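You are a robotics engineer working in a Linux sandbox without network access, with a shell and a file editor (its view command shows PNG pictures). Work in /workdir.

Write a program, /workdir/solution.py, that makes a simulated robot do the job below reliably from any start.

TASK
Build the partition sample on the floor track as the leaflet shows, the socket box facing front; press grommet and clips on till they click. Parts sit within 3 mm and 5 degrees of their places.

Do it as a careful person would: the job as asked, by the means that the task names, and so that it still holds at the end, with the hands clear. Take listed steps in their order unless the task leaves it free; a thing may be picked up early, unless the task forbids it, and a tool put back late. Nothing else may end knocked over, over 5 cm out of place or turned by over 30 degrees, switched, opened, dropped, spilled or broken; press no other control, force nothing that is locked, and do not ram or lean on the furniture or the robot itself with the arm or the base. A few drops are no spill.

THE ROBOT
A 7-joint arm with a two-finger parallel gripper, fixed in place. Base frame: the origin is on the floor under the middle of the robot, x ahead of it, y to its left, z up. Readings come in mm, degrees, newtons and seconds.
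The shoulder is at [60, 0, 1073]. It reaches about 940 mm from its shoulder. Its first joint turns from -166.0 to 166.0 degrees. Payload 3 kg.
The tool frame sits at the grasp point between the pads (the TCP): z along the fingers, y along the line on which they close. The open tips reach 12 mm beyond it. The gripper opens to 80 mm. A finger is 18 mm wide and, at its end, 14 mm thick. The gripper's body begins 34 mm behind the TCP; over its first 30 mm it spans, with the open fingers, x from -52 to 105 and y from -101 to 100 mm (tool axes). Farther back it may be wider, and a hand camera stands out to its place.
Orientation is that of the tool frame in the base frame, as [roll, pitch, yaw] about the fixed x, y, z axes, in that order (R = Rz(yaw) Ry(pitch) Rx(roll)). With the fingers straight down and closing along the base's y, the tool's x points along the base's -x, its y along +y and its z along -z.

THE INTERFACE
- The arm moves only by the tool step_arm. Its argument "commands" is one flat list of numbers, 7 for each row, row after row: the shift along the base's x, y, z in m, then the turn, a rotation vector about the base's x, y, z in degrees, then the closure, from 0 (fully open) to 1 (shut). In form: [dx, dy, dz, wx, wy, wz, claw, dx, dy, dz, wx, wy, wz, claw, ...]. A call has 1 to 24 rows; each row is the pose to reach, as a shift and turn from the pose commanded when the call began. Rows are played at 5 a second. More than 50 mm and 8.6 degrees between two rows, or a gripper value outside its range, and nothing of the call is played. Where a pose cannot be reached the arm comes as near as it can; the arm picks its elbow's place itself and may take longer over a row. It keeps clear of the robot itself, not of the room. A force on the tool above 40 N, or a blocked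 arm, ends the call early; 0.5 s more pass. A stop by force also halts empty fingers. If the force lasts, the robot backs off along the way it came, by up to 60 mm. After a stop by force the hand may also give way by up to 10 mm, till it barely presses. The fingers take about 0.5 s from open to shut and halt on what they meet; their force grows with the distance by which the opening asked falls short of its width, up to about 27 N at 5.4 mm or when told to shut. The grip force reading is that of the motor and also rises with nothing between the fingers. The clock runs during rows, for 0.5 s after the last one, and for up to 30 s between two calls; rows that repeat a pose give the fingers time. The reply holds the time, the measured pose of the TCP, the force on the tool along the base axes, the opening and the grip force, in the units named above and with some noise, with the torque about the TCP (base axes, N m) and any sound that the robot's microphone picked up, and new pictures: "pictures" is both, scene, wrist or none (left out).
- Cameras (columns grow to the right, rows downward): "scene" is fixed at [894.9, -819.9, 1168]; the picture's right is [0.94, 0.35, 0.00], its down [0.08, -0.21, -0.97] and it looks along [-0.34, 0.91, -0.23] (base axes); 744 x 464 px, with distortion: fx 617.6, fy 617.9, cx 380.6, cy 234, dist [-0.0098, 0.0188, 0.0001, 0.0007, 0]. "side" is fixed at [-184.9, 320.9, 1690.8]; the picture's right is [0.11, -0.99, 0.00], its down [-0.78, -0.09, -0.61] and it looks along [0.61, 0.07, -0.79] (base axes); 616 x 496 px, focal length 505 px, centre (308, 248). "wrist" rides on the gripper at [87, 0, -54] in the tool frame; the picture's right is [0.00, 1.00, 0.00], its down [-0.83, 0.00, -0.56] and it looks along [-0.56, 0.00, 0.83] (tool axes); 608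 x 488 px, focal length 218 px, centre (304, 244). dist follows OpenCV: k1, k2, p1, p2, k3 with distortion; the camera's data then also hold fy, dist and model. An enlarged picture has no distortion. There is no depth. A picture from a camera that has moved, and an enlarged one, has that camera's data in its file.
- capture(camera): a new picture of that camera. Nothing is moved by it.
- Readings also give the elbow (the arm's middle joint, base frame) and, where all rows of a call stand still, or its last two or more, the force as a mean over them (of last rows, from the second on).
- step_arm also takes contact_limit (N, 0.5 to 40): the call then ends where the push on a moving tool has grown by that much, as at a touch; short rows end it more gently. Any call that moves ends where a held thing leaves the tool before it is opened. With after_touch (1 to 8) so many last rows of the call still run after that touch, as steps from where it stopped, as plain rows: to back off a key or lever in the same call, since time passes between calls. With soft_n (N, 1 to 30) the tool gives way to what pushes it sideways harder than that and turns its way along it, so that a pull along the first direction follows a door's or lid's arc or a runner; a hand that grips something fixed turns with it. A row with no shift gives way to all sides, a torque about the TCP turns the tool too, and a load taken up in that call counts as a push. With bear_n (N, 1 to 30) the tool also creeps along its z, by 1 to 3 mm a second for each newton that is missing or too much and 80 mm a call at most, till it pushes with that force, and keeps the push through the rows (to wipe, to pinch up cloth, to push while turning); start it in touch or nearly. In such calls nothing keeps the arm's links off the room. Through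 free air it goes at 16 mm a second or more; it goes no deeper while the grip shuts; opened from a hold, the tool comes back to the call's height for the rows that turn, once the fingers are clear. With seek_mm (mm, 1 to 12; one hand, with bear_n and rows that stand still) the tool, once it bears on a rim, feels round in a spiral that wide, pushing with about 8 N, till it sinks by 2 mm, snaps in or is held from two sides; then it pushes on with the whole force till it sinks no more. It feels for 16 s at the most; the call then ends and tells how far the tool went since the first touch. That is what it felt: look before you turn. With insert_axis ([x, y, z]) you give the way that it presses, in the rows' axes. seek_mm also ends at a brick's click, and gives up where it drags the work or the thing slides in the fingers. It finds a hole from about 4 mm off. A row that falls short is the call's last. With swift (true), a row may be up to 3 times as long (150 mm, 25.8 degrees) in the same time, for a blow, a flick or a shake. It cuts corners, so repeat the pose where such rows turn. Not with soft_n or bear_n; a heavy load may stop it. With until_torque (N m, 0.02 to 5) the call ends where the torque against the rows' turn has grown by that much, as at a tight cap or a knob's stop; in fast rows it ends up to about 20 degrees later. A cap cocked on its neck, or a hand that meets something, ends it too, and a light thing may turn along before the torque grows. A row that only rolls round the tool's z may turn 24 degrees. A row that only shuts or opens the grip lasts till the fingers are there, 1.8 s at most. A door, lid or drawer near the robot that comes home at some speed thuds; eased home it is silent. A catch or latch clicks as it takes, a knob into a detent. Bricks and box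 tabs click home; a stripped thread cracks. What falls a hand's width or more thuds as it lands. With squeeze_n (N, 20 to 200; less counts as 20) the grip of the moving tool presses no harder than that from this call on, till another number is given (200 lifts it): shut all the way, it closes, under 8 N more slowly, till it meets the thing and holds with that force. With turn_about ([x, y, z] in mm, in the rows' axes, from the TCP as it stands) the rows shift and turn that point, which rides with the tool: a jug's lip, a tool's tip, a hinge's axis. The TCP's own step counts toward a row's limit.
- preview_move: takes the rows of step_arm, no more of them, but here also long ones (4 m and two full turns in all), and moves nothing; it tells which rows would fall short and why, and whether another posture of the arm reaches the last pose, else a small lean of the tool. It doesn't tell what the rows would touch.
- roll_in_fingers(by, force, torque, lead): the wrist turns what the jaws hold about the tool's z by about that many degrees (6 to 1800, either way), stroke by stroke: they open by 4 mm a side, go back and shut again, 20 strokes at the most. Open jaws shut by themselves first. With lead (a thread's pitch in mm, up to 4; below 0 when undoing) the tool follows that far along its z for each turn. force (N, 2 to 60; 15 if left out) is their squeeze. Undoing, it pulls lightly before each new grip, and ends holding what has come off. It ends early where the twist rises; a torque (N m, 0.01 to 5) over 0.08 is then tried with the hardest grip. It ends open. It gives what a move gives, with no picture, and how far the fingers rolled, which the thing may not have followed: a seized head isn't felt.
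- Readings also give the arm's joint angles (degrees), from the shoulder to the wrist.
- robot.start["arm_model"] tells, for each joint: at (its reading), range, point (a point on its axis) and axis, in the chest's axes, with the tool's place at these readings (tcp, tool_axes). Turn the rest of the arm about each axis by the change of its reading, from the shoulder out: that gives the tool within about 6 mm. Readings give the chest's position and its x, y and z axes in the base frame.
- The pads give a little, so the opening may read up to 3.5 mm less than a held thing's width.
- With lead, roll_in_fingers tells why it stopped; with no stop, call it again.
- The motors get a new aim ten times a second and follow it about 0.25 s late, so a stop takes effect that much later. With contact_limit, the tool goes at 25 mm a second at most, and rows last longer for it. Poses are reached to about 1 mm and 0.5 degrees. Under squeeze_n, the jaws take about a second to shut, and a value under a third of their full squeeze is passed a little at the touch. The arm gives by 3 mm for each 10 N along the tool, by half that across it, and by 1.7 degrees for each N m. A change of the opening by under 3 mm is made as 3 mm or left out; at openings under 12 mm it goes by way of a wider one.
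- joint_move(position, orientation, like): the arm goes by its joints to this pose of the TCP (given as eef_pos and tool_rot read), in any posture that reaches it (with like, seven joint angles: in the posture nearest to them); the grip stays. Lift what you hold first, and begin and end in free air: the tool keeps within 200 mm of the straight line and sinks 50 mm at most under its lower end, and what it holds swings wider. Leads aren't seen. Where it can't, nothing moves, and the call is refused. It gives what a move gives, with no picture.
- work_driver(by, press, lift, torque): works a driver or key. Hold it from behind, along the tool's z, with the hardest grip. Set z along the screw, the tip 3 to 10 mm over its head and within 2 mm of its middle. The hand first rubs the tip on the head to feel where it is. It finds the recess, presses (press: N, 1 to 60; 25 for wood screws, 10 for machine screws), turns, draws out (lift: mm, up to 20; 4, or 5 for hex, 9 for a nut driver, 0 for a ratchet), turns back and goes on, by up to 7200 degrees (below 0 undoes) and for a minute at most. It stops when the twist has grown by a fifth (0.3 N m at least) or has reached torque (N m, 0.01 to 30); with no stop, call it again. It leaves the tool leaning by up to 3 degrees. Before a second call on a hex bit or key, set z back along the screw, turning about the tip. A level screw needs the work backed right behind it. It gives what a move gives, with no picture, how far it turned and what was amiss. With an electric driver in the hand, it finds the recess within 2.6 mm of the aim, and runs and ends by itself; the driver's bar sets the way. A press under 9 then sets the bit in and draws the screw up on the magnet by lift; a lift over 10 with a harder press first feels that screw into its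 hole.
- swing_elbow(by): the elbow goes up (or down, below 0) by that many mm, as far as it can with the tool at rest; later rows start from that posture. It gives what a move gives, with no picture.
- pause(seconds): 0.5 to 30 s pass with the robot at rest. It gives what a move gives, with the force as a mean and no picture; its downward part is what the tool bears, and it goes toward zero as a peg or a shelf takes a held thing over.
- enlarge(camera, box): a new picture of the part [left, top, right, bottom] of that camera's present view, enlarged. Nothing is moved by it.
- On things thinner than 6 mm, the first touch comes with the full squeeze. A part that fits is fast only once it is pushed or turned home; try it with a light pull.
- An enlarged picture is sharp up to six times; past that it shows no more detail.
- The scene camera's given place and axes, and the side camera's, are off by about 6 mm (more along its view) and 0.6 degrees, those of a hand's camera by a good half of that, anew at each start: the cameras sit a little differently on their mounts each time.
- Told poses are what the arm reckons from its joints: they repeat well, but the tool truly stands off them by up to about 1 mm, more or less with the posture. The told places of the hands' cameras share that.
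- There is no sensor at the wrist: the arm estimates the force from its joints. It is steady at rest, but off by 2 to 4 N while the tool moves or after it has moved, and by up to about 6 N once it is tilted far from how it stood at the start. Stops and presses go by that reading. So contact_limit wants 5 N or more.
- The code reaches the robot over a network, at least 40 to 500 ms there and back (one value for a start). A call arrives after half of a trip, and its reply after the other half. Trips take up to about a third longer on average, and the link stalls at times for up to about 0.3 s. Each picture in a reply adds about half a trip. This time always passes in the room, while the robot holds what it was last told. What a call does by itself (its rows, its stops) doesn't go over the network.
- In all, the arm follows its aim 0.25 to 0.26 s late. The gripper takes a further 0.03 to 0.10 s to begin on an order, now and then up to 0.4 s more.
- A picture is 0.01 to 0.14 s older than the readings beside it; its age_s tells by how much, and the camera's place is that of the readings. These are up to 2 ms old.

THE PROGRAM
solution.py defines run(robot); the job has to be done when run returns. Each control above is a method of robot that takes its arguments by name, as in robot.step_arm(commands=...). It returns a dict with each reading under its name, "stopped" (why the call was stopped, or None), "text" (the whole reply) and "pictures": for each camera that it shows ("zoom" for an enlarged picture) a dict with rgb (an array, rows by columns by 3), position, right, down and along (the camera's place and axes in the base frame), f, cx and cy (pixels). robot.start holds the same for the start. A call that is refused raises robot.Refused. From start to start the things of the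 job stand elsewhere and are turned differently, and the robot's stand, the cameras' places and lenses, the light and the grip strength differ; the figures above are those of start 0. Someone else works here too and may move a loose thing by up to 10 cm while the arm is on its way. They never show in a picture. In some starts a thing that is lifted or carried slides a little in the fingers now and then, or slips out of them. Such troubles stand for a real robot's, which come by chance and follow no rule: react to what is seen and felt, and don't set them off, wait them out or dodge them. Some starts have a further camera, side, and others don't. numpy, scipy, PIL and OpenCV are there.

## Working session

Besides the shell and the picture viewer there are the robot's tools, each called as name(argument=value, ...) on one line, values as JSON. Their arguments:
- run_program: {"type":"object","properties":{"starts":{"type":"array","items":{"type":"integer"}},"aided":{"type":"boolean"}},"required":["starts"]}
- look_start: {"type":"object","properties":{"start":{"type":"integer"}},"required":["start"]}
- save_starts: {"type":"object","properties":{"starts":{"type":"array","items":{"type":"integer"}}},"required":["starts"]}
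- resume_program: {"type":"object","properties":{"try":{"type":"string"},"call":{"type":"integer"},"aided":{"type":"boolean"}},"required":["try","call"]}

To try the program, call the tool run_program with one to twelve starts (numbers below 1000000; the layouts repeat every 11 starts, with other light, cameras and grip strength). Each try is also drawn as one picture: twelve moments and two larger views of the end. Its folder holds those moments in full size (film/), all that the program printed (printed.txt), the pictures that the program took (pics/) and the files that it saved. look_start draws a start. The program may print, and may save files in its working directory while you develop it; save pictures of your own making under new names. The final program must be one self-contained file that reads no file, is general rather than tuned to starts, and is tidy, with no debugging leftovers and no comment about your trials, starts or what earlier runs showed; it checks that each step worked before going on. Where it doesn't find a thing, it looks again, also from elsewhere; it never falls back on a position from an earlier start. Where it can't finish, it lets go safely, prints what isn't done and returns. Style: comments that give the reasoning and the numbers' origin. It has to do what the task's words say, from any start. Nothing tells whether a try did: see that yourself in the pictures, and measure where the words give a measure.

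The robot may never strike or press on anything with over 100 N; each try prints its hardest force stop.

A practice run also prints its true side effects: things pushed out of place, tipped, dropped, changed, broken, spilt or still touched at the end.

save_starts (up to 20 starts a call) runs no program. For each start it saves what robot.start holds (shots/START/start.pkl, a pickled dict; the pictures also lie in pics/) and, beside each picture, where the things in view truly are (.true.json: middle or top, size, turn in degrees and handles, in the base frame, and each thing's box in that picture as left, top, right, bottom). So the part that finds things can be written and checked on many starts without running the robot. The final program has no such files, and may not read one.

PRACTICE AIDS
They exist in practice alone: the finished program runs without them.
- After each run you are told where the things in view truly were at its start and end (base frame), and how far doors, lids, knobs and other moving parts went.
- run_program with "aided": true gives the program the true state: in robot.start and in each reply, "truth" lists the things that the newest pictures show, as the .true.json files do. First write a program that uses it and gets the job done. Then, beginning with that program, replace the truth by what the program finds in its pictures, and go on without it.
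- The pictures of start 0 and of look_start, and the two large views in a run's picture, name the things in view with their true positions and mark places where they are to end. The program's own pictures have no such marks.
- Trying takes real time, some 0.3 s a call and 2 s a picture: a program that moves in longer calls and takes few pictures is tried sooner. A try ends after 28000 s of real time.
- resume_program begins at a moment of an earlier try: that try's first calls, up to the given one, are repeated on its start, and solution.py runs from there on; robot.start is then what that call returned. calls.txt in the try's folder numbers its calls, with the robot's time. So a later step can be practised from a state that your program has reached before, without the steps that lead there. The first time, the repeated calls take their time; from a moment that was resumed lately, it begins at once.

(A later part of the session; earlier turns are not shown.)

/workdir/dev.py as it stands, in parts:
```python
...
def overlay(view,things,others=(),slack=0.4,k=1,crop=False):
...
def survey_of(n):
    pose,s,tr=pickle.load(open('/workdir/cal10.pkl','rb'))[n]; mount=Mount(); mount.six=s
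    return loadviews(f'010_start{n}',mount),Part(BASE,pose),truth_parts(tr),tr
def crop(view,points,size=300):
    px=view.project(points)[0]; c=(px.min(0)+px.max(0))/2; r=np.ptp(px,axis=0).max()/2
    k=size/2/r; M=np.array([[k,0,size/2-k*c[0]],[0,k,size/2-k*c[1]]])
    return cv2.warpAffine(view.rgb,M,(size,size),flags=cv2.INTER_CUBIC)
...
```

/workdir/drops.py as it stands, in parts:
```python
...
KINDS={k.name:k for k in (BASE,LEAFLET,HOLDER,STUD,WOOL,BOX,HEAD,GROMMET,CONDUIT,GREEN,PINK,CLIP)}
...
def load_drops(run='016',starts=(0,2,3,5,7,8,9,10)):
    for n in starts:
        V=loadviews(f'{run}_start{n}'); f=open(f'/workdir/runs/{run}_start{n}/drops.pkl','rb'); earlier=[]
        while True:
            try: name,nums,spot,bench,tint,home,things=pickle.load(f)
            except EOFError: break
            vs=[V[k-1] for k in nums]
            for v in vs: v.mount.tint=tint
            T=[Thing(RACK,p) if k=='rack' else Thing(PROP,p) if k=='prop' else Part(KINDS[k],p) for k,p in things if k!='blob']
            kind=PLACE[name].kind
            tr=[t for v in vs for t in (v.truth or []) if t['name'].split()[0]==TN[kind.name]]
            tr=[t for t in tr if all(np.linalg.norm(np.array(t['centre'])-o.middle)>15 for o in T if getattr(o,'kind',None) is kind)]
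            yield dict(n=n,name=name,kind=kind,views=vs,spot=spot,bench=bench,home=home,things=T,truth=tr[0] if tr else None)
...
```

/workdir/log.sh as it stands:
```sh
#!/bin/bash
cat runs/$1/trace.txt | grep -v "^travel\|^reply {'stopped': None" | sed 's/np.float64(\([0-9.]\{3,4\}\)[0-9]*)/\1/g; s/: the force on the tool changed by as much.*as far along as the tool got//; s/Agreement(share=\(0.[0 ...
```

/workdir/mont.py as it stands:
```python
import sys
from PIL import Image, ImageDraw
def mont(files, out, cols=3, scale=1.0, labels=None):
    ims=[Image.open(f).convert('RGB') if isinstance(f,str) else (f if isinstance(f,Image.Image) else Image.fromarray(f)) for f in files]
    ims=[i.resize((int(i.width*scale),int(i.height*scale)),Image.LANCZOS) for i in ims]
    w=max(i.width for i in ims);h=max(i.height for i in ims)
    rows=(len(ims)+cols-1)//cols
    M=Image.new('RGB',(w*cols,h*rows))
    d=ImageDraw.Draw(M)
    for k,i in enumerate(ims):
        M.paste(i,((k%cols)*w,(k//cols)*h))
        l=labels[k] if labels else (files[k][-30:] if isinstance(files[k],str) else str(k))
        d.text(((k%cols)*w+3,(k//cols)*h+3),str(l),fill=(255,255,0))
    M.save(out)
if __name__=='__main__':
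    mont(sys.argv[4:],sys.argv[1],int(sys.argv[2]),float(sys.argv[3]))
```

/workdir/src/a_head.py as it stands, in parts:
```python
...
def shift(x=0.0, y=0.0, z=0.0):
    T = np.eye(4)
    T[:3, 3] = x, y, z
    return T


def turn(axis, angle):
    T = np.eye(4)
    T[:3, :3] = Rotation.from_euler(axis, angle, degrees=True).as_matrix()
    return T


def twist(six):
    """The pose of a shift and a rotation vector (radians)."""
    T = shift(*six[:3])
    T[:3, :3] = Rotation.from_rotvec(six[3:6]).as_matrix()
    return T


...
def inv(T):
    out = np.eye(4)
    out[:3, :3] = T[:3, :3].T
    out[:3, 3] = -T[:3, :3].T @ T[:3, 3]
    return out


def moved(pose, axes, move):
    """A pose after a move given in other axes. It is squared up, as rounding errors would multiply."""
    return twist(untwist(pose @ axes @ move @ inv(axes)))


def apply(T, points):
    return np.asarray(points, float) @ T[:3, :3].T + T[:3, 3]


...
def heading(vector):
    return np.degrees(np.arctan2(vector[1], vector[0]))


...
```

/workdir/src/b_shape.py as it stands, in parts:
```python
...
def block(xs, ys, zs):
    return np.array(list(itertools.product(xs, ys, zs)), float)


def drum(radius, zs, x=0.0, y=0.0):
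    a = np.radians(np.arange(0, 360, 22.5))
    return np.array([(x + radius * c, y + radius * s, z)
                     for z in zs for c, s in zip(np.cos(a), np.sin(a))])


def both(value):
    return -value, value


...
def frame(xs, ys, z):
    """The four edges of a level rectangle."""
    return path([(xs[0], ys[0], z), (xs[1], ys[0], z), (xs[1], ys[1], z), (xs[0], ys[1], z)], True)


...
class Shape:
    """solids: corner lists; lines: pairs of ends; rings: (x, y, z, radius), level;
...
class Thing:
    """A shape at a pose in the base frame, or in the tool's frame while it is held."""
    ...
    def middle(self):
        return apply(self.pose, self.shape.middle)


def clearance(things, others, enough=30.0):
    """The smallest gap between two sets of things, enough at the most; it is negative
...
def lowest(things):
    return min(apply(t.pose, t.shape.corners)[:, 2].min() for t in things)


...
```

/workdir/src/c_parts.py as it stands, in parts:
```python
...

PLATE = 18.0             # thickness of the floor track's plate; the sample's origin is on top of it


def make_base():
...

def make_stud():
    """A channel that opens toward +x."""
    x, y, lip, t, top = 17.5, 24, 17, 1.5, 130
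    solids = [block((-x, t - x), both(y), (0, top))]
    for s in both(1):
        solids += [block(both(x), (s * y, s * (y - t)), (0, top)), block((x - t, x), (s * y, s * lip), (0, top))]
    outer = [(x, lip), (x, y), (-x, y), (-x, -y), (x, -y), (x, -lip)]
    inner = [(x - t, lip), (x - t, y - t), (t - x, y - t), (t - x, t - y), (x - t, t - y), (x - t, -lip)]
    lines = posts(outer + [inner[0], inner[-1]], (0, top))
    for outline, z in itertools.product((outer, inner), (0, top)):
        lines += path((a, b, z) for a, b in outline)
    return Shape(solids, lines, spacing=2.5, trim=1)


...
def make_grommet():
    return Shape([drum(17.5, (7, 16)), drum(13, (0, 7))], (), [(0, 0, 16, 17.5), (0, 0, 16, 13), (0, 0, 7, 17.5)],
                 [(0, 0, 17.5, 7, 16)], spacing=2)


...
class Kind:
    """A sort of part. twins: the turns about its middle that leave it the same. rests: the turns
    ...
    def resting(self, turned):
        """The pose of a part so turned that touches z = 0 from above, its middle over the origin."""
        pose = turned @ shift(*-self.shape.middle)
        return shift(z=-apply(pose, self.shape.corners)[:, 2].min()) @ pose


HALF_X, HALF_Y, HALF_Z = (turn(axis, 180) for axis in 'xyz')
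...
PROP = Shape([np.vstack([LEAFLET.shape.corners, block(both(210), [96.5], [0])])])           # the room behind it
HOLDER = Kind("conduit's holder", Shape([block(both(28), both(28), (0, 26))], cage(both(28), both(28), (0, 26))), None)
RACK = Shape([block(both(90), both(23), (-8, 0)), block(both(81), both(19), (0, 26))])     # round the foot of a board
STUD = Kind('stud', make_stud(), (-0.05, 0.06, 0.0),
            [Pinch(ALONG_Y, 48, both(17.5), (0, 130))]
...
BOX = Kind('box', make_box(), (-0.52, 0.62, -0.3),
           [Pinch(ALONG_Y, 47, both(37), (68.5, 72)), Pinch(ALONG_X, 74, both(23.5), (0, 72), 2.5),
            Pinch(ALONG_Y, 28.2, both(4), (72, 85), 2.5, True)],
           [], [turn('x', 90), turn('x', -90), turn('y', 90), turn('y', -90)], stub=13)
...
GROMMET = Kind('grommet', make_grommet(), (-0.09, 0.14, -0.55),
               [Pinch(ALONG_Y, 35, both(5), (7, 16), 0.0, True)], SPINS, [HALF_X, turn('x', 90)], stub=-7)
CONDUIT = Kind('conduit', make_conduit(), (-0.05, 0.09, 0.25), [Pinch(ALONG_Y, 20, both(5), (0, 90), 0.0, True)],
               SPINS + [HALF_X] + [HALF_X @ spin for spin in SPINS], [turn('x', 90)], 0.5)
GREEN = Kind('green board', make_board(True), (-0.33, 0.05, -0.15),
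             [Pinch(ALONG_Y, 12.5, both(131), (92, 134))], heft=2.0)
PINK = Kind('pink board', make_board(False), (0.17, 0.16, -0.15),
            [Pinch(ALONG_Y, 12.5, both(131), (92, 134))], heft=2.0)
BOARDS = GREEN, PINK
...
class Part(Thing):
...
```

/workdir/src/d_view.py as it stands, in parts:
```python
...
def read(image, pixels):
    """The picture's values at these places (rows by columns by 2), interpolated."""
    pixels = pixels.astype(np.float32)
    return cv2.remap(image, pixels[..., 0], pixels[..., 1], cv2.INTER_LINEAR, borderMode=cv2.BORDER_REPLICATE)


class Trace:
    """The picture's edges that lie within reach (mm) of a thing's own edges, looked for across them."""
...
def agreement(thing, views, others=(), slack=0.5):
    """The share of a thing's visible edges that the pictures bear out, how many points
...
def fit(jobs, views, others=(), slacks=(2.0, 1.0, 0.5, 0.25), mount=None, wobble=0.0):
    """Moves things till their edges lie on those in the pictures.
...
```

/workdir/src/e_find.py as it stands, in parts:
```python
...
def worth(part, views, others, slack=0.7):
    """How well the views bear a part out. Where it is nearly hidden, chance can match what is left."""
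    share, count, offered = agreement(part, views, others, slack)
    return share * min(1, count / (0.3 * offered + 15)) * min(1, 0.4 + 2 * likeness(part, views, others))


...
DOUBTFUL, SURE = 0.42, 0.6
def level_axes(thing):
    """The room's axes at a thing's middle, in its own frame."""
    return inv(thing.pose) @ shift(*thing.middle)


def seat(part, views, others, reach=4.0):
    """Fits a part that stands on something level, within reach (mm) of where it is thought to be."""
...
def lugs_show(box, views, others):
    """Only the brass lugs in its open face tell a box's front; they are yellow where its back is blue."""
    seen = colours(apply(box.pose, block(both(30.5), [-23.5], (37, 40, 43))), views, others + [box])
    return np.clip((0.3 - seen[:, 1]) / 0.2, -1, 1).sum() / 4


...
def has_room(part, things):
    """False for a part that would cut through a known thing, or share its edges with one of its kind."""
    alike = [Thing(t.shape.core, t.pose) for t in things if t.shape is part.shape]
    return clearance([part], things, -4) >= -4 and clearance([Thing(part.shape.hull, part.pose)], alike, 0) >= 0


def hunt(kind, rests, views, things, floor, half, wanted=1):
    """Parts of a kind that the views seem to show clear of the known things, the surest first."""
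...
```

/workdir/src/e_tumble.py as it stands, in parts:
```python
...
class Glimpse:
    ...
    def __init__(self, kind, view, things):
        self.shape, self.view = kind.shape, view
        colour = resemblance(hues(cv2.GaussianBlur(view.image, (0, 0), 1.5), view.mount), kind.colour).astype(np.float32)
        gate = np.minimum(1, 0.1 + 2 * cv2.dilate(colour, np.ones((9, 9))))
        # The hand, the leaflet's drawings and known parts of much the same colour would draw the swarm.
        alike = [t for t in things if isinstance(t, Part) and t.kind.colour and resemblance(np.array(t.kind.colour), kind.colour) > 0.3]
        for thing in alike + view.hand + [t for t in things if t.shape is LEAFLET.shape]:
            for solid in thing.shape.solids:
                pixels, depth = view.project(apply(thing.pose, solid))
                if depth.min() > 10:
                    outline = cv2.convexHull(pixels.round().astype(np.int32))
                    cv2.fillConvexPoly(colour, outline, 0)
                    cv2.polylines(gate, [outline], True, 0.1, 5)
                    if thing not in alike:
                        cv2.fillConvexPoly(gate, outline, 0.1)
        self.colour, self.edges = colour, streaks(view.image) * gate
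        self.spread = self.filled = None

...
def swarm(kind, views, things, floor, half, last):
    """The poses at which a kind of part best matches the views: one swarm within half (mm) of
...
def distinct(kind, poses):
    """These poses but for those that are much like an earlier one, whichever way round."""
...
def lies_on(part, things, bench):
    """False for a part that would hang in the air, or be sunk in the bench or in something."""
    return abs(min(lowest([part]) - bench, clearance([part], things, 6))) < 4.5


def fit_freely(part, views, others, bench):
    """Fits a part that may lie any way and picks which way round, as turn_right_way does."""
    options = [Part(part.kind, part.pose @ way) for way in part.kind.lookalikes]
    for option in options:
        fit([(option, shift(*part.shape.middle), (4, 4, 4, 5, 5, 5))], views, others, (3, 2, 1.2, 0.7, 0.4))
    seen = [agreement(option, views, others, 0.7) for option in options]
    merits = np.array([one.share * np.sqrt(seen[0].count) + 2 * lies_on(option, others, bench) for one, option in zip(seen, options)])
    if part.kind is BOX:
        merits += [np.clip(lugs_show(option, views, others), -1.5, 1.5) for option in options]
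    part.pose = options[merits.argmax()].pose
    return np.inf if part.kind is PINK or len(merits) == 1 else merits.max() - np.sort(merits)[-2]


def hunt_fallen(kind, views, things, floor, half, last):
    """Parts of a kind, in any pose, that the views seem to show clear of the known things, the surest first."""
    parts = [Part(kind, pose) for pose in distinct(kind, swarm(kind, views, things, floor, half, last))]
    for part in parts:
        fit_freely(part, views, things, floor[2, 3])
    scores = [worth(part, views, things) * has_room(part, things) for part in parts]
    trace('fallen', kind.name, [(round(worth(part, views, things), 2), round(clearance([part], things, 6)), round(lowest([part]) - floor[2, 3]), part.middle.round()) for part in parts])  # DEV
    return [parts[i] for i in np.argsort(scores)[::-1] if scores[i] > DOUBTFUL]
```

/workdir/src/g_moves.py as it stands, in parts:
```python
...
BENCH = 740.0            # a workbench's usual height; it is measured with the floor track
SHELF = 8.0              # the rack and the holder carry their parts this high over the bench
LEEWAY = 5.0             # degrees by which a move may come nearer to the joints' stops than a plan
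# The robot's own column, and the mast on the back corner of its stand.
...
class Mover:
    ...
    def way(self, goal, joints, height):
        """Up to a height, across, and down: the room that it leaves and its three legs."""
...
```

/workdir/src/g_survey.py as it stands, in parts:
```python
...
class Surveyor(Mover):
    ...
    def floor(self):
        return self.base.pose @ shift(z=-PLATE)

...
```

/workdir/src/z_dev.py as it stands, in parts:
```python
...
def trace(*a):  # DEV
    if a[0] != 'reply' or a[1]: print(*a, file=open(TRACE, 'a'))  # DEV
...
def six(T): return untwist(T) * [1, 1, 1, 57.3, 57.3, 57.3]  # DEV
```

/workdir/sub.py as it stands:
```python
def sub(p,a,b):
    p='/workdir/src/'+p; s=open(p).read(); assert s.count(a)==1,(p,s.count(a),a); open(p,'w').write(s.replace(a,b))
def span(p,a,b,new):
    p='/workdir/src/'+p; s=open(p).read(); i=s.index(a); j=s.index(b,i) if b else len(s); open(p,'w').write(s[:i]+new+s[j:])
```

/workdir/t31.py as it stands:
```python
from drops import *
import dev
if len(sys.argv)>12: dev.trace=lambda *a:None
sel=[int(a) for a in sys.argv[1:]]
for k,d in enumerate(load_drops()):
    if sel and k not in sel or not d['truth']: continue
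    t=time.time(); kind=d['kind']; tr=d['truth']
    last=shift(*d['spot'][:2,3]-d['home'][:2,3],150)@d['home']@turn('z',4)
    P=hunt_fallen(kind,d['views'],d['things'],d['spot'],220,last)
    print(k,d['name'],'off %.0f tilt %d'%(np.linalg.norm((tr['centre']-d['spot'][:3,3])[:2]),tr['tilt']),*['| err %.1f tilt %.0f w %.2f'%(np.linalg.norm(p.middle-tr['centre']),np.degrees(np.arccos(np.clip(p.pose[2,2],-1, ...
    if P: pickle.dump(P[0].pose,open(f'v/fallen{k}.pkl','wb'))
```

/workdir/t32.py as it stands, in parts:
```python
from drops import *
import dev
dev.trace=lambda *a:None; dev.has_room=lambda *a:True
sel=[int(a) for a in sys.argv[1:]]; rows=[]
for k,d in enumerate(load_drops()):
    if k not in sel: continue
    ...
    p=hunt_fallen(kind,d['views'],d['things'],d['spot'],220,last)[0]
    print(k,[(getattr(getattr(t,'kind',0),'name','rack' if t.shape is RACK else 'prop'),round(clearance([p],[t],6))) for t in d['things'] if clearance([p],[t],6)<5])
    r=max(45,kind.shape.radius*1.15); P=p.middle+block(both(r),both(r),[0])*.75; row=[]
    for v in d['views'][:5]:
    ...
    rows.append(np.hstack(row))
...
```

```bash
cd /workdir && cat sim.py scen.py one.py; ls runs | tail -50 | tr '\n' ' '
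```

```text
"""Kinematic stand-in for the robot: checks plans and ways without pictures."""
from t3 import *
import dev
class Kin:
    Refused=Exception
    def __init__(s,n):
        s.start=FakeRobot(n).start; s.chain=Chain(s.start); s.chain.low,s.chain.high=(np.array(s.start['arm_model']['range'])+(1,-1)).T; s.chain.low[3]=28
        s.pose=shift(*s.start['eef_pos']); s.pose[:3,:3]=Rotation.from_euler('xyz',s.start['tool_rot'],degrees=True).as_matrix()
        s.joints=np.array(s.start['joint angles']); s.width=80; s.block=0; s.rows=0
    def reply(s,text=''):
        return {'eef_pos':s.pose[:3,3].copy(),'tool_rot':Rotation.from_matrix(s.pose[:3,:3]).as_euler('xyz',degrees=True),'joint angles':s.joints,'width':s.width,'grasp_force':0,'wrist_force':[0,0,0],'ft_torque':[0,0,0],'stopped':None,'text':text}
    def step_arm(s,commands,**k):
        rows=np.array(commands).reshape(-1,7); P=[]
        for r in rows:
            p=shift(*s.pose[:3,3]+1000*r[:3]); p[:3,:3]=Rotation.from_rotvec(r[3:6],degrees=True).as_matrix()@s.pose[:3,:3]; P.append(p)
        s.rows+=len(P); text=''
        for p in P[3::4]+P[-1:]:
            if max(apart(p,s.pose))<1e-3: continue
            j,ok=s.chain.solve([p],s.joints); s.joints=j[0]
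            if ok[0]: s.pose=p
            else: s.pose=s.chain.forward(j)[0][0]; text='out of reach'
        s.width=max(s.block,80*(1-rows[-1,6]))
        return s.reply(text)
    def pause(s,**k): return s.reply()
    def swing_elbow(s,**k): return s.reply()
LOG=[]
dev.trace=lambda *a: LOG.append(a)
class Sim(Builder):
    def still_photo(s,*a,**k): return None
    def review(s,v): return True
    def confirm(s,*a): pass
    def check_hold(s,v): pass
    def refit(s,*a): pass
    def measure(s,name): s.built[name].pose=s.base.pose@PLACE[name].pose
    def survey(s): return []
    def feel_height(s,v): pass
    def take(s,part,plan):
        s.arm.robot.block=plan.width-.5; s.takes.append((part.kind.name,describe(part,plan))); Builder.take(s,part,plan)
    def let_go(s,lies): s.arm.robot.block=0; Builder.let_go(s,lies)
    def press(s,name,*a): Builder.press(s,name,40,1); s.clicked.add(name)
dev.seat=lambda *a,**k: None
dev.print=lambda *a,**k: LOG.append(a)
def sim_world(n):
    import t3
    keep=t3.FakeRobot; t3.FakeRobot=Kin
    m,B=world(n,Sim); t3.FakeRobot=keep
    m.takes=[]; m.fixtures.append(Thing(PROP,m.fixtures[1].pose)); m.arm.opening=0
    return m,B
def finish(m,B,upto):
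    for place in PLACES:
        if place.name==upto: break
        ps=[q for q in m.loose() if q.kind is place.kind]
        p=min(ps,key=lambda q:np.linalg.norm(q.middle-m.chain.shoulder))
        if p.kind in BOARDS: m.slots.append(p.pose)
        p.pose=B@place.pose; m.built[place.name]=p; m.clicked.add(place.name)
def one_step(m,name):
    keep=dev.PLACES; dev.PLACES=[PLACE[name]]
    try: m.build()
    finally: dev.PLACES=keep
    return m.done(PLACE[name])
def troubles(): return [str(a[1]) for a in LOG if a[0]=='TROUBLE']
if __name__=='__main__':
    for n in map(int,sys.argv[1:]):
        m,B=sim_world(n); LOG.clear(); t=time.time(); m.build()
        print(n,all(map(m.done,PLACES)),len(m.takes),'takes',m.arm.robot.rows,'rows %.0fs'%(time.time()-t),troubles())
        for k in m.takes:
            if float(k[1].split()[1])>7: print('    ',*k)
"""Random troubles in the kinematic stand-in: python3 scen.py moved|dropped seed count [kinds]"""
from sim import *
mode,seed,count=sys.argv[1],int(sys.argv[2]),int(sys.argv[3])
def scenario(mode,seed,kinds=()):
    rng=np.random.default_rng(seed)
    n=seed%11; m,B=sim_world(n)
    opts=[p for p in PLACES if p.kind not in BOARDS and (mode=='dropped' or p.kind is not CONDUIT) and (not kinds or p.kind.name.split()[0] in kinds)]
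    place=opts[rng.integers(len(opts))]; finish(m,B,place.name)
    ps=[p for p in m.loose() if p.kind is place.kind]
    for p in ps[1:]: m.fixtures.append(Thing(p.shape,p.pose)); m.parts.remove(p)
    p=ps[0]; old=p.pose
    for k in range(200):
        if mode=='moved':
            d=rng.uniform(30,100); a=rng.uniform(0,7); p.pose=shift(d*np.cos(a),d*np.sin(a))@old
            p.pose=moved(p.pose,level_axes(p),turn('z',rng.uniform(-45,45)))
        else:
            xy=old[:2,3]+rng.uniform()*((B@place.pose)[:2,3]-old[:2,3])+rng.normal(0,40,2)
            p.pose=shift(*xy,m.bench)@p.kind.resting(turn('z',rng.uniform(0,360))@p.kind.lies[rng.integers(len(p.kind.lies))] if rng.uniform()<.5 else turn('z',rng.uniform(0,360))@p.kind.rests[rng.integers(len(p.kind.rests))])
        if clearance([p],m.things([p]),5)>2 and np.hypot(*(p.middle-m.chain.shoulder)[:2])>250: break
    return m,B,place,p
if __name__=='__main__':
  for s in range(seed,seed+count):
    m,B,place,p=scenario(mode,s,sys.argv[4:]); LOG.clear(); t=time.time(); where=apply(inv(B),p.middle).round(); up=p.pose[2,:3].round(1); r=np.hypot(*(p.middle-m.chain.shoulder)[:2]); gap=clearance([p],m.things([p]),99)
    dev.PATIENCE=4
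    ok=one_step(m,place.name)
    if not ok or troubles() or time.time()-t>40: print(s,'L%d'%(s%11),place.name,'OK' if ok else 'FAIL',where[:2],'up',up,'r %.0f gap %.0f'%(r,gap),len(m.takes),'takes %.0fs'%(time.time()-t),troubles(),flush=True)
  print('done',seed,count)
import sys
args=sys.argv[1:]; sys.argv=['x','moved','0','0']
from scen import *
for a in args:
    mode,s=('moved' if a[0]=='m' else 'dropped'),int(a[1:])
    m,B,place,p=scenario(mode,s); LOG.clear(); t=time.time(); dev.PATIENCE=4
    ok=one_step(m,place.name)
    print(a,place.name,ok,'%.0fs'%(time.time()-t),troubles())
    for k in m.takes: print('     ',*k)
    sys.stdout.flush()
010_start1 010_start10 010_start16 010_start17 010_start2 010_start3 010_start4 010_start7 010_start8 010_start9 011_start22 012_start23 012_start24 012_start25 012_start26 012_start27 013_start34 013_start35 013_start36 013_start37 014_start28 014_start29 014_start30 014_start31 014_start47 014_start48 015_start29 016_start0 016_start1 016_start10 016_start2 016_start3 016_start5 016_start6 016_start7 016_start8 016_start9 017_start49 017_start50 017_start51 017_start52 017_start53 017_start54 017_start55 017_start56 017_start57 017_start58 017_start59 018_start54 019_start57 
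```

```bash
cd /workdir && for d in runs/01[2-7]_*; do case $d in *016*) continue;; esac; echo "$d: $(grep -h TROUBLE $d/trace.txt | sed 's/TROUBLE //; s/out of the fingers.*//' | cut -c1-50 | tr '\n' ';')"; done; ./log.sh 017_start54 150 | grep -v "^hunt\|^base\|^inspect" | sed -n '/===== green/,$p' | head -50
```

```text
runs/012_start23: the fingers met something at the clip None;the fingers met something at the clip None;the fingers met something at the clip None;the clip is not where it was None;the arm stopped on its way: out of reach None;the clip met something as it was set down stopped ;the left clip has slid too far in the fingers None;the left clip has slid too far in the fingers None;
runs/012_start24: the socket box does not go in stopped in row 8: th;the socket box has slid too far in the fingers Non;the socket box has slid too far in the fingers Non;the socket box has slid too far in the fingers Non;the socket box has slid too far in the fingers Non;the socket box has slid too far in the fingers Non;the socket box has slid too far in the fingers Non;the socket box has slid too far in the fingers Non;
runs/012_start25: the stud was not found None;the stud was not found None;the stud was not found None;the green board was not found None;the stud was not found None;the green board was not found None;the conduit was not found None;the stud was not found None;
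runs/012_start26: the right clip has slid too far in the fingers Non;the right clip has slid too far in the fingers Non;the right clip has slid too far in the fingers Non;the right clip has slid too far in the fingers Non;the right clip has slid too far in the fingers Non;the right clip has slid too far in the fingers Non;the right clip has slid too far in the fingers Non;the right clip has slid too far in the fingers Non;
runs/012_start27: the clip is not where it was None;
runs/013_start34: 
runs/013_start35: the left clip does not go in None;the left clip does not go in None;the left clip does not go in None;the left clip does not go in None;the left clip does not go in None;the left clip does not go in None;the left clip does not go in None;it did not click None;the left clip does not go in None;the left clip does not go in None;
runs/013_start36: there was no way to take the stud None;something near the box has been moved None;there was no way to take the stud None;there was no way to take the stud None;there was no way to take the stud None;there was no way to take the stud None;there was no way to take the stud None;there was no way to take the stud None;there was no way to take the stud None;there was no way to take the stud None;
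runs/013_start37: the arm was stopped on its way stopped in row 6: t;the box is not where it was None;the arm was stopped on its way stopped in row 3: t;the fingers met something at the clip None;the fingers met something at the clip None;the fingers met something at the clip None;
runs/014_start28: 
runs/014_start29: the hand met something on its way to the stud stop;the fingers met something at the stud None;the fingers met something at the stud None;the fingers met something at the stud None;the fingers met something at the stud None;the grommet is not where it was None;the arm was stopped on its way stopped in row 14: ;there was no way to take the grommet None;there was no way to take the grommet None;there was no way to take the grommet None;there was no way to take the grommet None;there was no way to take the grommet None;there was no way to take the grommet None;there was no way to take the grommet None;there was no way to take the grommet None;
runs/014_start30: there is no way to a pose None;there is no way to a pose None;
runs/014_start31: the clip is not where it was None;the clip is out of reach None;the clip is out of reach None;the clip is out of reach None;the clip is out of reach None;the clip is out of reach None;the clip is out of reach None;the clip is out of reach None;the clip is out of reach None;the clip is out of reach None;
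runs/014_start47: 
runs/014_start48: the arm was stopped on its way stopped in row 12: ;the pink board was not found None;the pink board was not found None;the pink board was not found None;the pink board was not found None;the pink board was not found None;the pink board was not found None;the pink board was not found None;the pink board was not found None;the pink board was not found None;
runs/015_start29: 
runs/017_start49: the arm was stopped on its way stopped in row 9: t;the arm was stopped on its way stopped in row 5: t;the arm was stopped on its way stopped in row 20: ;
runs/017_start50: the box is not where it was None;
runs/017_start51: the arm was stopped on its way stopped in row 13: ;
runs/017_start52: the head track is not where it was None;
runs/017_start53: 
runs/017_start54: the arm was stopped on its way stopped in row 4: t;the grommet did not come away stopped in row 6: th;the green board does not go in None;the arm was stopped on its way stopped in row 8: t;the green board was not found None;the green board was not found None;the green board was not found None;the green board was not found None;the green board was not found None;the green board was not found None;the green board was not found None;the green board was not found None;
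runs/017_start55: the arm was stopped on its way stopped in row 15: ;the clip is not where it was None;
runs/017_start56: 
runs/017_start57: the right stud does not go in None;something near the stud has been moved None;the arm was stopped on its way stopped in row 4: t;
runs/017_start58: 
runs/017_start59: the box did not come away stopped in row 6: the he;the arm was stopped on its way stopped in row 18: ;the clip was not found None;the clip was not found None;the clip was not found None;the clip was not found None;the clip was not found None;the clip was not found None;the clip was not found None;the clip was not found None;the clip was not found None;
===== green board
plan green board cost 3.2 12.5 9.5 [ 0. -0. 136.5]
confirm green board [-0.09 0.56 0.69 0.2 -0.19 -0.02] A(0.97 246/291) 0.54 84
confirm green board [-0.46 -0.36 0.75 -0.12 0.35 -0.04] A(0.98 227/272) 0.55 85
grip green board 12.5 12.2 37.8 [0.4 0.6 1.2] off [ 0.37 -0.29 -0.09 0.18 -0.1 -0.3 ]
hold green board [-0.03 -0.96 -0.21 0.87 0.16 0.19] 0.98 193 86 12.2
hold green board [-0.12 0.22 0.38 -0.11 0.12 -0.05] 0.91 192 88 12.2
reply {'stopped': "stopped in row 8"}
down green board aim [0. 0.] height 20.9 stopped in row 8 [-2.9 -0.4 -1.5] [ 0.02 -0.18 0.06] 12.2 1
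hold green board [-0.09 0.13 1.18 0.04 0.81 -0.11] 0.88 93 89 12.2
heights 17.321050328585955 19.677859286535522 22.03466824448508
hold green board [ 0.13 -0.67 -1.9 0.29 -1.19 0.13] 0.76 196 90 12.2
reply {'stopped': "stopped in row 9"}
down green board aim [0. 0.] height 21.6 stopped in row 9 [-0.8 0.6 -0.9] [ 0.01 -0.02 -0.06] 12.2 1
hold green board [-0.08 0.57 1.14 -0.15 0.4 -0.18] 0.95 194 91 12.2
heights 19.797314705889818 20.533662843694646 21.270010981499464
hold green board [-0. -0.36 -0.35 0.04 -0.05 0.07] 0.79 193 92 12.2
reply {'stopped': "stopped in row 9"}
down green board aim [0.9 0. ] height 20.7 stopped in row 9 [-0.1 0.3 -1.4] [-0.17 -0.03 -0.01] 12.2 1
hold green board [-0.06 0.27 0.26 0.04 0.44 -0.02] 0.97 194 93 12.2
heights 19.40113962703964 20.59333173634998 21.785523845660332
hold green board [ 0.04 -0.22 -0.55 -0.1 -0.68 0.12] 0.72 194 94 12.2
reply {'stopped': "stopped in row 9"}
down green board aim [-0.9 0. ] height 20.8 stopped in row 9 [-0.2 -1.3 -1.6] [0.19 0. 0. ] 12.2 1
hold green board [ 0.07 0. -1.09 0.09 -0.67 0.05] 0.94 173 95 12.2
heights 20.544260249676483 22.042752160579166 23.54124407148186
hold green board [ 0.01 0.42 1.5 -0.15 0.96 -0.19] 0.82 192 96 12.2
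reply {'stopped': "stopped in row 10"}
down green board aim [0. 0.9] height 20.8 stopped in row 10 [-1.8 0.1 -2.6] [-0.13 -0.37 0.06] 12.2 1
hold green board [-0.06 0.02 -0.22 -0. 0.47 0.06] 0.90 69 97 12.2
heights 19.686633079226283 21.06305024624165 22.439467413257013
hold green board [ 0. 0.13 -0.09 0.09 -0.17 0.03] 0.79 193 98 12.2
reply {'stopped': "stopped in row 9"}
down green board aim [ 0. -0.9] height 21.4 stopped in row 9 [ 0. -0.8 -0.4] [ 0.02 -0.03 0.05] 12.2 1
hold green board [-0.03 -0.21 0.93 0.1 0.4 -0.13] 0.90 190 99 12.2
heights 18.568059357128163 20.489862848423243 22.411666339718316
hold green board [ 0.13 -0.41 -1.37 0.07 -1.18 0.22] 0.74 194 100 12.2
reply {'stopped': "stopped in row 9"}
down green board aim [1.8 0. ] height 21.7 stopped in row 9 [-0.9 0. -2. ] [-0.01 -0.02 0.08] 12.2 1
hold green board [-0.06 0.52 0.67 0.02 0.32 -0.22] 0.96 194 101 12.2
heights 20.34570206456769 21.176516166466048 22.007330268364402
hold green board [-0.04 -0.6 -1.57 0.11 -1.02 0.25] 0.72 193 102 12.2
reply {'stopped': "stopped in row 8"}
down green board aim [-1.8 0. ] height 22.5 stopped in row 8 [ 0.5 1.2 -1. ] [-0.13 0.14 -0.01] 12.2 1
hold green board [-0.11 0.5 1.69 -0.23 0.58 -0.22] 0.95 194 103 12.2
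heights 20.411669517351072 20.940928564727 21.470187612102922
TROUBLE the green board does not go in None
hold green board [-0.11 0.05 -0.02 -0.04 0.22 -0.09] 0.93 193 104 12.2
reply {'stopped': 'stopped in row 8: the held thing left the tool; the commanded pose is now the measured one', 'stopped in row 8': 'the held thing le
TROUBLE the arm was stopped on its way stopped in row 8: the held thing left the tool; the commanded pose is now the measured onegrep: runs/015_start29/trace.txt: No such file or directory
```

```bash
cd /workdir && cat sub.py t3.py && cat > e1.py <<'EOF'
from sub import *
sub('c_parts.py','''    return Shape([drum(17.5, (7, 16)), drum(13, (0, 7))], (), [(0, 0, 16, 17.5), (0, 0, 16, 13), (0, 0, 7, 17.5)],
                 [(0, 0, 17.5, 7, 16)], spacing=2)
''','''    rings = [(0, 0, z, r) for z, r in ((16, 17.5), (16, 13), (7, 17.5), (0, 13))]
    return Shape([drum(17.5, (7, 16)), drum(13, (0, 7))], (), rings, [(0, 0, 17.5, 7, 16), (0, 0, 13, 0, 7)], spacing=2)
''')
sub('c_parts.py','''def make_stud():''','''def make_rack():
    """A plate with three posts at each end, which leave two slots for the boards."""
    bodies = [(both(90), both(55), (0, SHELF))]
    bodies += [((s * 58, s * 81), ys, (SHELF, 34)) for s in both(1) for ys in ((-52, -39.5), both(25), (39.5, 52))]
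    return Shape([block(*body) for body in bodies], [edge for xs, ys, zs in bodies for edge in frame(xs, ys, zs[1])])


def make_stud():''')
sub('c_parts.py','''RACK = Shape([block(both(90), both(23), (-8, 0)), block(both(81), both(19), (0, 26))])     # round the foot of a board
''','''RACK = Kind('rack', make_rack(), None, twins=[HALF_Z])
SLOTS = [shift(0, y, SHELF) for y in both(32.2)]         # where boards stand in it
''')
sub('c_parts.py','''origin is on top of it
''','''origin is on top of it
SHELF = 8.0              # the rack and the holder carry their parts this high over the bench
''')
sub('g_moves.py','''SHELF = 8.0              # the rack and the holder carry their parts this high over the bench
''','')
EOF
python3 e1.py && cat > t34.py <<'EOF'
from dev import *
import dev
dev.trace=lambda *a:None
ims=[]
for n in (1,2,3,4,7,8,9,10):
    V,base,P,tr=survey_of(n); B=[p for p in P if p.kind in BOARDS]
    mid=(B[0].pose[:3,3]+B[1].pose[:3,3])/2
    for b in B:
        opts=[Part(RACK,b.pose@inv(s)) for s in SLOTS]
        for o in opts: seat(o,V,P,6)
        w=[worth(o,V,P) for o in opts]; o=opts[int(np.argmax(w))]
        print(n,b.kind.name,np.round(w,2),six(inv(o.pose)@b.pose))
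    v=max(V,key=lambda v:Trace(o,v,P,1).count); keep=v.rgb; v.rgb=overlay(v,[o],P,.7); ims.append(crop(v,apply(o.pose,o.shape.corners),380))
cv2.imwrite('v/a.png',cv2.cvtColor(np.vstack([np.hstack(ims[:4]),np.hstack(ims[4:])]),cv2.COLOR_RGB2BGR))
EOF
python3 t34.py
```

```text
def sub(p,a,b):
    p='/workdir/src/'+p; s=open(p).read(); assert s.count(a)==1,(p,s.count(a),a); open(p,'w').write(s.replace(a,b))
def span(p,a,b,new):
    p='/workdir/src/'+p; s=open(p).read(); i=s.index(a); j=s.index(b,i) if b else len(s); open(p,'w').write(s[:i]+new+s[j:])
from dev import *
LEAF={0:(679,575,-41),1:(225,876,0),2:(792,-535,-148),3:(665,716,-44),4:(768,723,-44),7:(814,65,-86),8:(608,734,-38),9:(571,683,-61),10:(639,713,-34),5:(733,549,-32),6:(670,638,-42)}
def describe(part,plan):
    a=part.pose@plan.grasp; b=plan.goal@plan.grasp
    return 'cost %.1f w %.0f d %.0f at %s tilt %.0f/%.0f camz %.2f r %.0f'%(plan.cost,plan.width,plan.depth,plan.grasp[:3,3].round(1),np.degrees(np.arccos(-a[2,2]*.999999)),np.degrees(np.arccos(-b[2,2]*.999999)),a[2,0],np.hypot(a[0,3]-60,a[1,3]))
def world(n,cls=None):
    m=(cls or Planner)(FakeRobot(n)); m.bench=739.5; m.tallest=142
    m.parts=truth_parts(shot_truth(n))
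    g=[p for p in m.parts if p.kind is GREEN][0]
    B=g.pose@shift(325,-8,10); m.base=Part(BASE,B); m.home=B
    c=[p for p in m.parts if p.kind is CONDUIT][0]; L=LEAF[n%11]
    m.fixtures=[m.base,Part(LEAFLET,shift(*L[:2],740)@turn('z',L[2])),Part(HOLDER,c.pose@shift(z=-8))]+[Thing(RACK,p.pose) for p in m.parts if p.kind in (GREEN,PINK)]
    feet=np.vstack([apply(inv(B)@t.pose,t.shape.corners)[:,:2] for t in m.things() if t.shape not in (GREEN.shape,PINK.shape)]); m.trodden=feet.min(0),feet.max(0)
    return m,B
if __name__=='__main__':
  for n in map(int,sys.argv[1:]):
    m,B=world(n); T=time.time()
    print('=== start',n,len(m.parts),'base r %.0f'%np.hypot(B[0,3]-60,B[1,3]))
    loose=list(m.parts)
    G=lambda place:[B@shift(z=place.loose)@place.pose@tw for tw in place.kind.twins]
    for k,place in enumerate(PLACES):
        t=time.time()
        goals=G(place)
        cands=[p for p in loose if p.kind is place.kind]
        for it in range(4):
            plans=[(m.plan(p,m.things([p]),goals,place.entry),p) for p in cands]
            plans=[x for x in plans if x[0]]
            if plans:
                plan,p=min(plans,key=lambda x:x[0].cost)
                if plan.cost>5.5 or time.time()-t>10: print('%-12s'%place.name,describe(p,plan),'%.1fs'%(time.time()-t))
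                break
            p=cands[0]
            d=m.detour(p,m.things([p]),goals,place.entry,3)
            if not d: print(place.name,'NO WAY',np.hypot(p.pose[0,3]-60,p.pose[1,3]),'%.1fs'%(time.time()-t)); break
            print('   detour',place.name,describe(p,d[0]),apply(inv(B),d[1][:3,3]).round(),'%.1fs'%(time.time()-t)); p.pose=d[1]
        p.pose=B@place.pose; loose.remove(p)
    print('   total %.0fs'%(time.time()-T))
1 green board [0.61 0.12] [ -0.05 -32.61   8.61  -0.     0.     0.14]
1 pink board [0.18 0.61] [-0.15 31.42  8.56 -0.    0.    0.13]
2 green board [0.55 0.2 ] [  0.31 -32.59   8.6   -0.     0.     0.22]
2 pink board [0.23 0.55] [ 0.73 31.76  8.6  -0.    0.    0.23]
3 green board [0.58 0.19] [  0.09 -31.71   8.46  -0.     0.     0.32]
3 pink board [0.19 0.57] [-0.98 32.65  8.44 -0.    0.    0.31]
4 green board [0.65 0.23] [ -0.03 -32.08   8.62  -0.    -0.    -0.18]
4 pink board [0.24 0.65] [-0.06 31.72  8.58 -0.01 -0.    0.03]
7 green board [0.57 0.2 ] [ -0.65 -32.35   8.94  -0.01   0.     0.32]
7 pink board [0.2  0.57] [-1.01 31.65  8.92 -0.01  0.    0.32]
8 green board [0.6  0.24] [ -0.35 -31.35   8.46  -0.01   0.01  -0.08]
8 pink board [0.21 0.6 ] [-0.24 32.27  8.47 -0.    0.01 -0.09]
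9 green board [0.54 0.14] [ -2.52 -27.24   8.62   0.     0.    -0.16]
9 pink board [0.19 0.54] [-2.34 37.85  8.62  0.    0.   -0.17]
10 green board [0.47 0.19] [ -6.78 -31.52   8.25   0.    -0.     0.48]
10 pink board [0.19 0.44] [-8.46 30.74  7.99 -0.    0.01  2.46]
```

View /workdir/v/a.png

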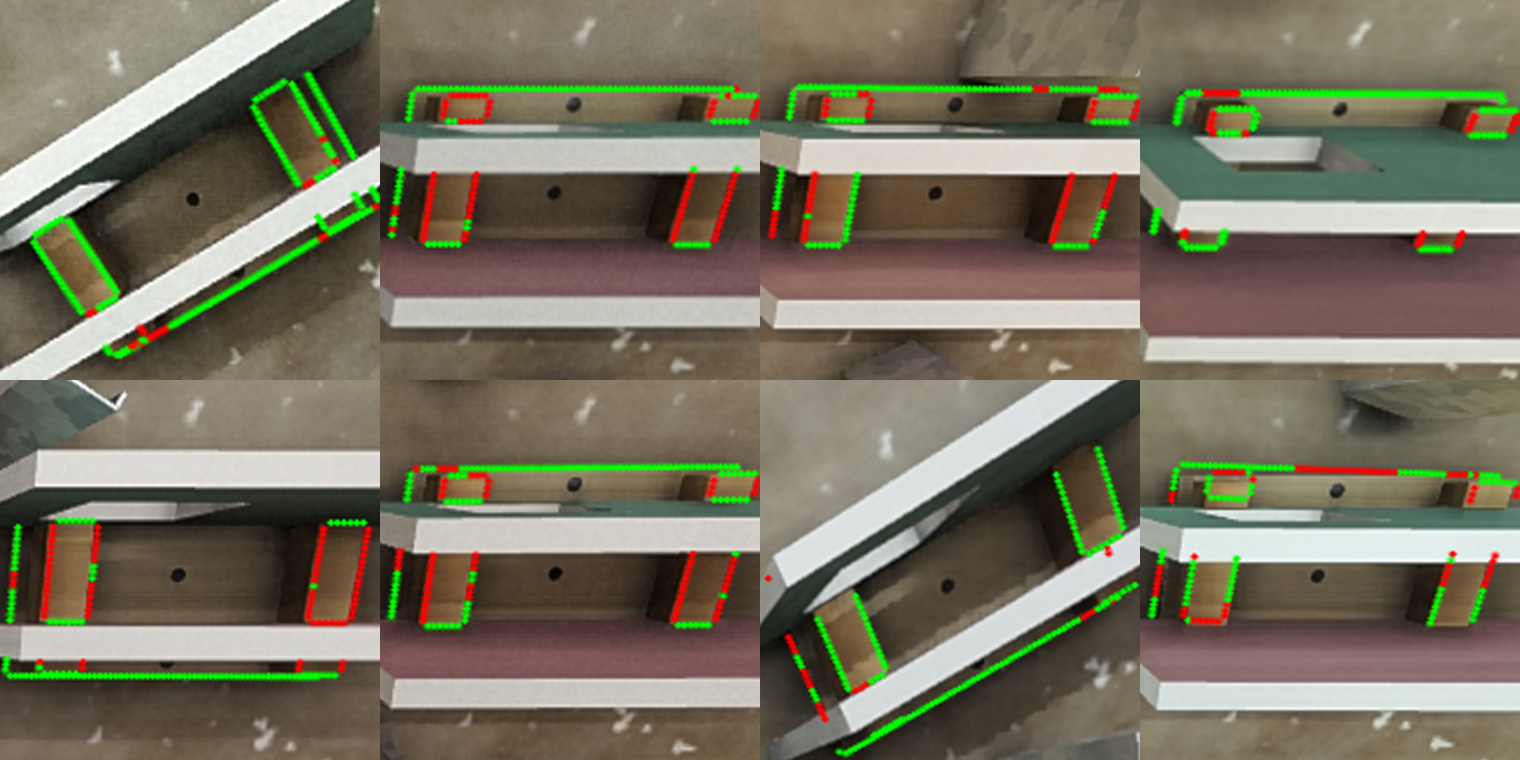

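```bash
cd /workdir && cat > t34.py <<'EOF'
from dev import *
import dev
dev.trace=lambda *a:None
def mk(x0,x1,top,px=90,py=55,sh=8):
    bodies = [(both(px), both(py), (0, sh))]
    bodies += [((s * x0, s * x1), ys, (sh, top)) for s in both(1) for ys in ((-52, -39.5), both(25), (39.5, 52))]
    return Shape([block(*body) for body in bodies], [edge for xs, ys, zs in bodies for edge in frame(xs, ys, zs[1])])
W=[]
for n in (1,2,3,4,7,8,9,10):
    V,base,P,tr=survey_of(n); B=[p for p in P if p.kind in BOARDS]
    pose=B[0].pose.copy(); pose[:3,3]=(B[0].pose[:3,3]+B[1].pose[:3,3])/2-(0,0,8)
    W.append((V,P,pose)); print(n,six(inv(B[0].pose)@B[1].pose), [round(agreement(Thing(mk(60,80,33),b.pose@inv(s)),V,P,1.5).share,2) for b in B for s in SLOTS])
for a in [(58,81,34),(60,80,34),(60,80,33),(60,80,32),(60,80,30),(60,80,36),(59,79,33),(60,80,33,90,55,7),(60,80,33,90,56),(60,80,33,89,55)]:
    print(a,np.mean([agreement(Thing(mk(*a),pose),V,P,.7).share for V,P,pose in W]).round(3))
EOF
python3 t34.py
```

```text
1 [ 0. 64.  0.  0.  0.  0.] [0.68, 0.15, 0.22, 0.64]
2 [ 0.71 64.35  0.    0.    0.    0.  ] [0.65, 0.21, 0.24, 0.65]
3 [-0.71 64.35  0.    0.    0.    0.  ] [0.66, 0.22, 0.24, 0.64]
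4 [ 0.   63.64  0.    0.    0.    0.  ] [0.71, 0.25, 0.34, 0.73]
7 [ 0. 64.  0.  0.  0.  0.] [0.61, 0.2, 0.21, 0.6]
8 [ 0.   63.64  0.    0.    0.    0.  ] [0.65, 0.24, 0.31, 0.7]
9 [ 0.   65.05  0.    0.    0.    0.  ] [0.41, 0.15, 0.19, 0.41]
10 [ 0.71 64.35  0.    0.    0.    0.  ] [0.5, 0.18, 0.2, 0.5]
(58, 81, 34) 0.495
(60, 80, 34) 0.501
(60, 80, 33) 0.514
(60, 80, 32) 0.531
(60, 80, 30) 0.547
(60, 80, 36) 0.493
(59, 79, 33) 0.516
(60, 80, 33, 90, 55, 7) 0.515
(60, 80, 33, 90, 56) 0.467
(60, 80, 33, 89, 55) 0.488
```

```bash
cd /workdir && cat > e1.py <<'EOF'
from sub import *
sub('c_parts.py','((s * 58, s * 81), ys, (SHELF, 34))','((s * 60, s * 80), ys, (SHELF, 30))')
sub('c_parts.py','both(32.2)]         #','both(32)]           #')
sub('e_tumble.py',"cv2.dilate(colour, np.ones((9, 9))))","cv2.dilate(colour, np.ones((max(9, int(kind.shape.radius / 4)),) * 2)))")
span('e_tumble.py','def fit_freely',None,'''def fit_freely(part, views, others, bench):
    """Fits a part that may lie any way. It picks which way round, and says by how much, as turn_right_way does."""
    options = [Part(part.kind, part.pose @ way) for way in part.kind.lookalikes]
    for option in options:
        fit([(option, shift(*part.shape.middle), (4, 4, 4, 5, 5, 5))], views, others, (3, 2, 1.2, 0.7, 0.4))
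    share, count, _ = np.array([agreement(option, views, others, 0.7) for option in options]).T
    merits = (share - DOUBTFUL) * count / np.sqrt(count.max() + 1) + [2 * lies_on(option, others, bench) for option in options]
    if part.kind is BOX:
        merits += [np.clip(lugs_show(option, views, others), -1.5, 1.5) for option in options]
    if part.kind is PINK:        # the same every way, so its top is the higher edge
        merits = np.array([1000 * option.pose[2, 2] for option in options])
    part.pose = options[merits.argmax()].pose
    return np.inf if part.kind is PINK or len(merits) == 1 else merits.max() - np.sort(merits)[-2]


def square_up(part, views, others, bench):
    """A part that nearly rests on the bench does so exactly. A round one's spin can't be seen, and is chosen."""
    if part.kind in (GROMMET, CONDUIT):
        part.pose = part.pose @ turn('z', heading(part.pose[2, :2]))
    for rest in part.kind.lies:
        tilt = np.cross(part.pose[:3, :3] @ rest[2, :3], (0, 0, 1))
        if part.pose[2, :3] @ rest[2, :3] > 0.99 and np.linalg.norm(tilt) * part.shape.radius < 2 and lowest([part]) < bench + 2:
            part.pose = moved(part.pose, level_axes(part), twist(np.r_[0, 0, 0, tilt]))
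            part.pose = shift(z=bench - lowest([part])) @ part.pose
            seat(part, views, others, 2)


def hunt_fallen(kind, views, things, floor, half, last):
    """Parts of a kind, in any pose, that the views seem to show clear of the known things, the surest first."""
    rests = [kind.resting(rest) for rest in kind.rests]
    poses = [part.pose for part in hunt(kind, rests, views, things, floor, (half, half))]
    parts = [Part(kind, pose) for pose in distinct(kind, poses + swarm(kind, views, things, floor, half, last))]
    for part in parts:
        fit_freely(part, views, things, floor[2, 3])
    solid = [thing for thing in things if thing.shape is not PROP]
    scores = [worth(part, views, things) * has_room(part, solid) for part in parts]
    trace('fallen', kind.name, [(round(worth(part, views, things), 2), round(clearance([part], solid, 6)), round(lowest([part]) - floor[2, 3]), part.middle.round()) for part in parts])  # DEV
    return [parts[i] for i in np.argsort(scores)[::-1] if scores[i] > DOUBTFUL]


''')
EOF
python3 e1.py
python3 - <<'EOF'
s=open('/workdir/drops.py').read()
s=s.replace("""T=[Thing(RACK,p) if k=='rack' else Thing(PROP,p) if k=='prop' else Part(KINDS[k],p) for k,p in things if k!='blob']""","""T=[Thing(PROP,p) if k=='prop' else Part(KINDS[k],p) for k,p in things if k not in('blob','rack')]
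            R=[p for k,p in things if k=='rack']
            if len(R)==1: T.append(Part(RACK,R[0]))
            elif R: p=R[0].copy(); p[:3,3]=(R[0][:3,3]+R[1][:3,3])/2-(0,0,8); T.append(Part(RACK,p))""")
open('/workdir/drops.py','w').write(s)
s=open('/workdir/t3.py').read()
s=s.replace("+[Thing(RACK,p.pose) for p in m.parts if p.kind in (GREEN,PINK)]","+[Part(RACK,g.pose@inv(SLOTS[0]))]; m.rack=m.fixtures[-1]")
open('/workdir/t3.py','w').write(s)
EOF
(python3 t31.py $(seq 0 2 36) > v/o1.txt 2>&1 & python3 t31.py $(seq 1 2 37) > v/o2.txt 2>&1; wait); sort -n v/o1.txt v/o2.txt
```

```text
0 grommet off 1 tilt 0 | err 1.4 tilt 1 w 0.75 lead 4.9 14s
1 conduit off 106 tilt 90 | err 1.0 tilt 90 w 0.84 | err 1.0 tilt 90 w 0.84 lead inf 10s
2 green board off 208 tilt 90 | err 1.0 tilt 91 w 0.78 | err 1.0 tilt 91 w 0.78 lead 3.2 14s
3 pink board off 96 tilt 99 | err 1.5 tilt 82 w 0.81 | err 1.5 tilt 82 w 0.81 lead inf 15s
4 left clip off 149 tilt 90 | err 1.7 tilt 89 w 0.81 lead 11.6 15s
5 green board off 353 tilt 170  12s
6 pink board off 3 tilt 3 | err 6.7 tilt 7 w 0.58 | err 9.2 tilt 7 w 0.56 lead inf 13s
8 right stud off 242 tilt 90 | err 1.3 tilt 90 w 0.64 lead 4.8 24s
9 wool off 103 tilt 90 | err 0.3 tilt 91 w 0.69 lead inf 15s
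10 socket box off 62 tilt 0 | err 1.3 tilt 0 w 0.79 lead 1.8 21s
11 head track off 2 tilt 0 | err 1.0 tilt 1 w 0.87 | err 1.0 tilt 1 w 0.87 lead 5.8 20s
12 conduit off 4 tilt 0 | err 0.9 tilt 0 w 0.82 | err 0.9 tilt 0 w 0.82 lead inf 10s
13 head track off 62 tilt 164 | err 1.3 tilt 165 w 0.76 | err 1.3 tilt 165 w 0.76 lead 4.6 20s
14 conduit off 7 tilt 0 | err 0.7 tilt 180 w 0.82 | err 4.0 tilt 5 w 0.58 lead inf 10s
15 green board off 93 tilt 104 | err 0.7 tilt 104 w 0.85 | err 0.7 tilt 104 w 0.85 lead 3.5 15s
16 pink board off 22 tilt 16  11s
17 left clip off 120 tilt 90 | err 0.8 tilt 90 w 0.84 | err 0.8 tilt 90 w 0.84 lead 14.4 18s
18 right stud off 72 tilt 90  20s
19 socket box off 91 tilt 28 | err 0.5 tilt 27 w 0.66 lead 1.5 25s
20 head track off 11 tilt 0 | err 0.7 tilt 0 w 0.86 | err 0.7 tilt 0 w 0.86 lead 6.0 22s
21 grommet off 13 tilt 0 | err 0.6 tilt 1 w 0.71 lead 4.6 14s
22 conduit off 65 tilt 90 | err 0.6 tilt 90 w 0.87 | err 8.4 tilt 76 w 0.51 lead inf 11s
23 head track off 168 tilt 164 | err 1.2 tilt 163 w 0.85 | err 1.2 tilt 163 w 0.85 lead 6.0 27s
24 grommet off 135 tilt 0 | err 1.4 tilt 2 w 0.63 lead 3.9 16s
25 conduit off 29 tilt 50 | err 0.6 tilt 50 w 0.86 | err 275.1 tilt 105 w 0.43 lead inf 12s
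26 green board off 92 tilt 96 | err 0.8 tilt 95 w 0.85 | err 0.8 tilt 95 w 0.85 lead 4.1 13s
27 pink board off 76 tilt 105 | err 0.8 tilt 75 w 0.86 lead inf 12s
28 left clip off 11 tilt 12 | err 0.3 tilt 13 w 0.80 lead 10.3 13s
29 green board off 345 tilt 90  13s
30 pink board off 67 tilt 4 | err 0.7 tilt 4 w 0.85 | err 8.2 tilt 4 w 0.69 lead inf 12s
31 grommet off 3 tilt 22 | err 1.1 tilt 22 w 0.80 lead 4.5 15s
32 conduit off 2 tilt 0 | err 2.1 tilt 0 w 0.83 | err 257.4 tilt 90 w 0.46 lead inf 10s
33 green board off 5 tilt 0 | err 1.4 tilt 0 w 0.88 | err 8.5 tilt 7 w 0.52 lead 3.3 11s
34 pink board off 15 tilt 3 | err 16.5 tilt 10 w 0.65 | err 12.0 tilt 14 w 0.53 lead inf 12s
35 left clip off 120 tilt 180 | err 2.4 tilt 180 w 0.77 | err 2.5 tilt 166 w 0.64 lead 10.5 14s
```

```bash
cd /workdir && sed -i "s/'rack' if t.shape is RACK else 'prop'/'prop'/" t32.py && python3 t32.py 6 16 34
```

```text
6 [('floor track', -1), ('head track', 0), ('stud', 4), ('stud', 4)]
16 [('floor track', 0), ('wool', -5), ('stud', -4), ('stud', -4)]
34 [('floor track', -1), ('head track', 1), ('stud', 4), ('stud', 5), ('stud', 4)]
```

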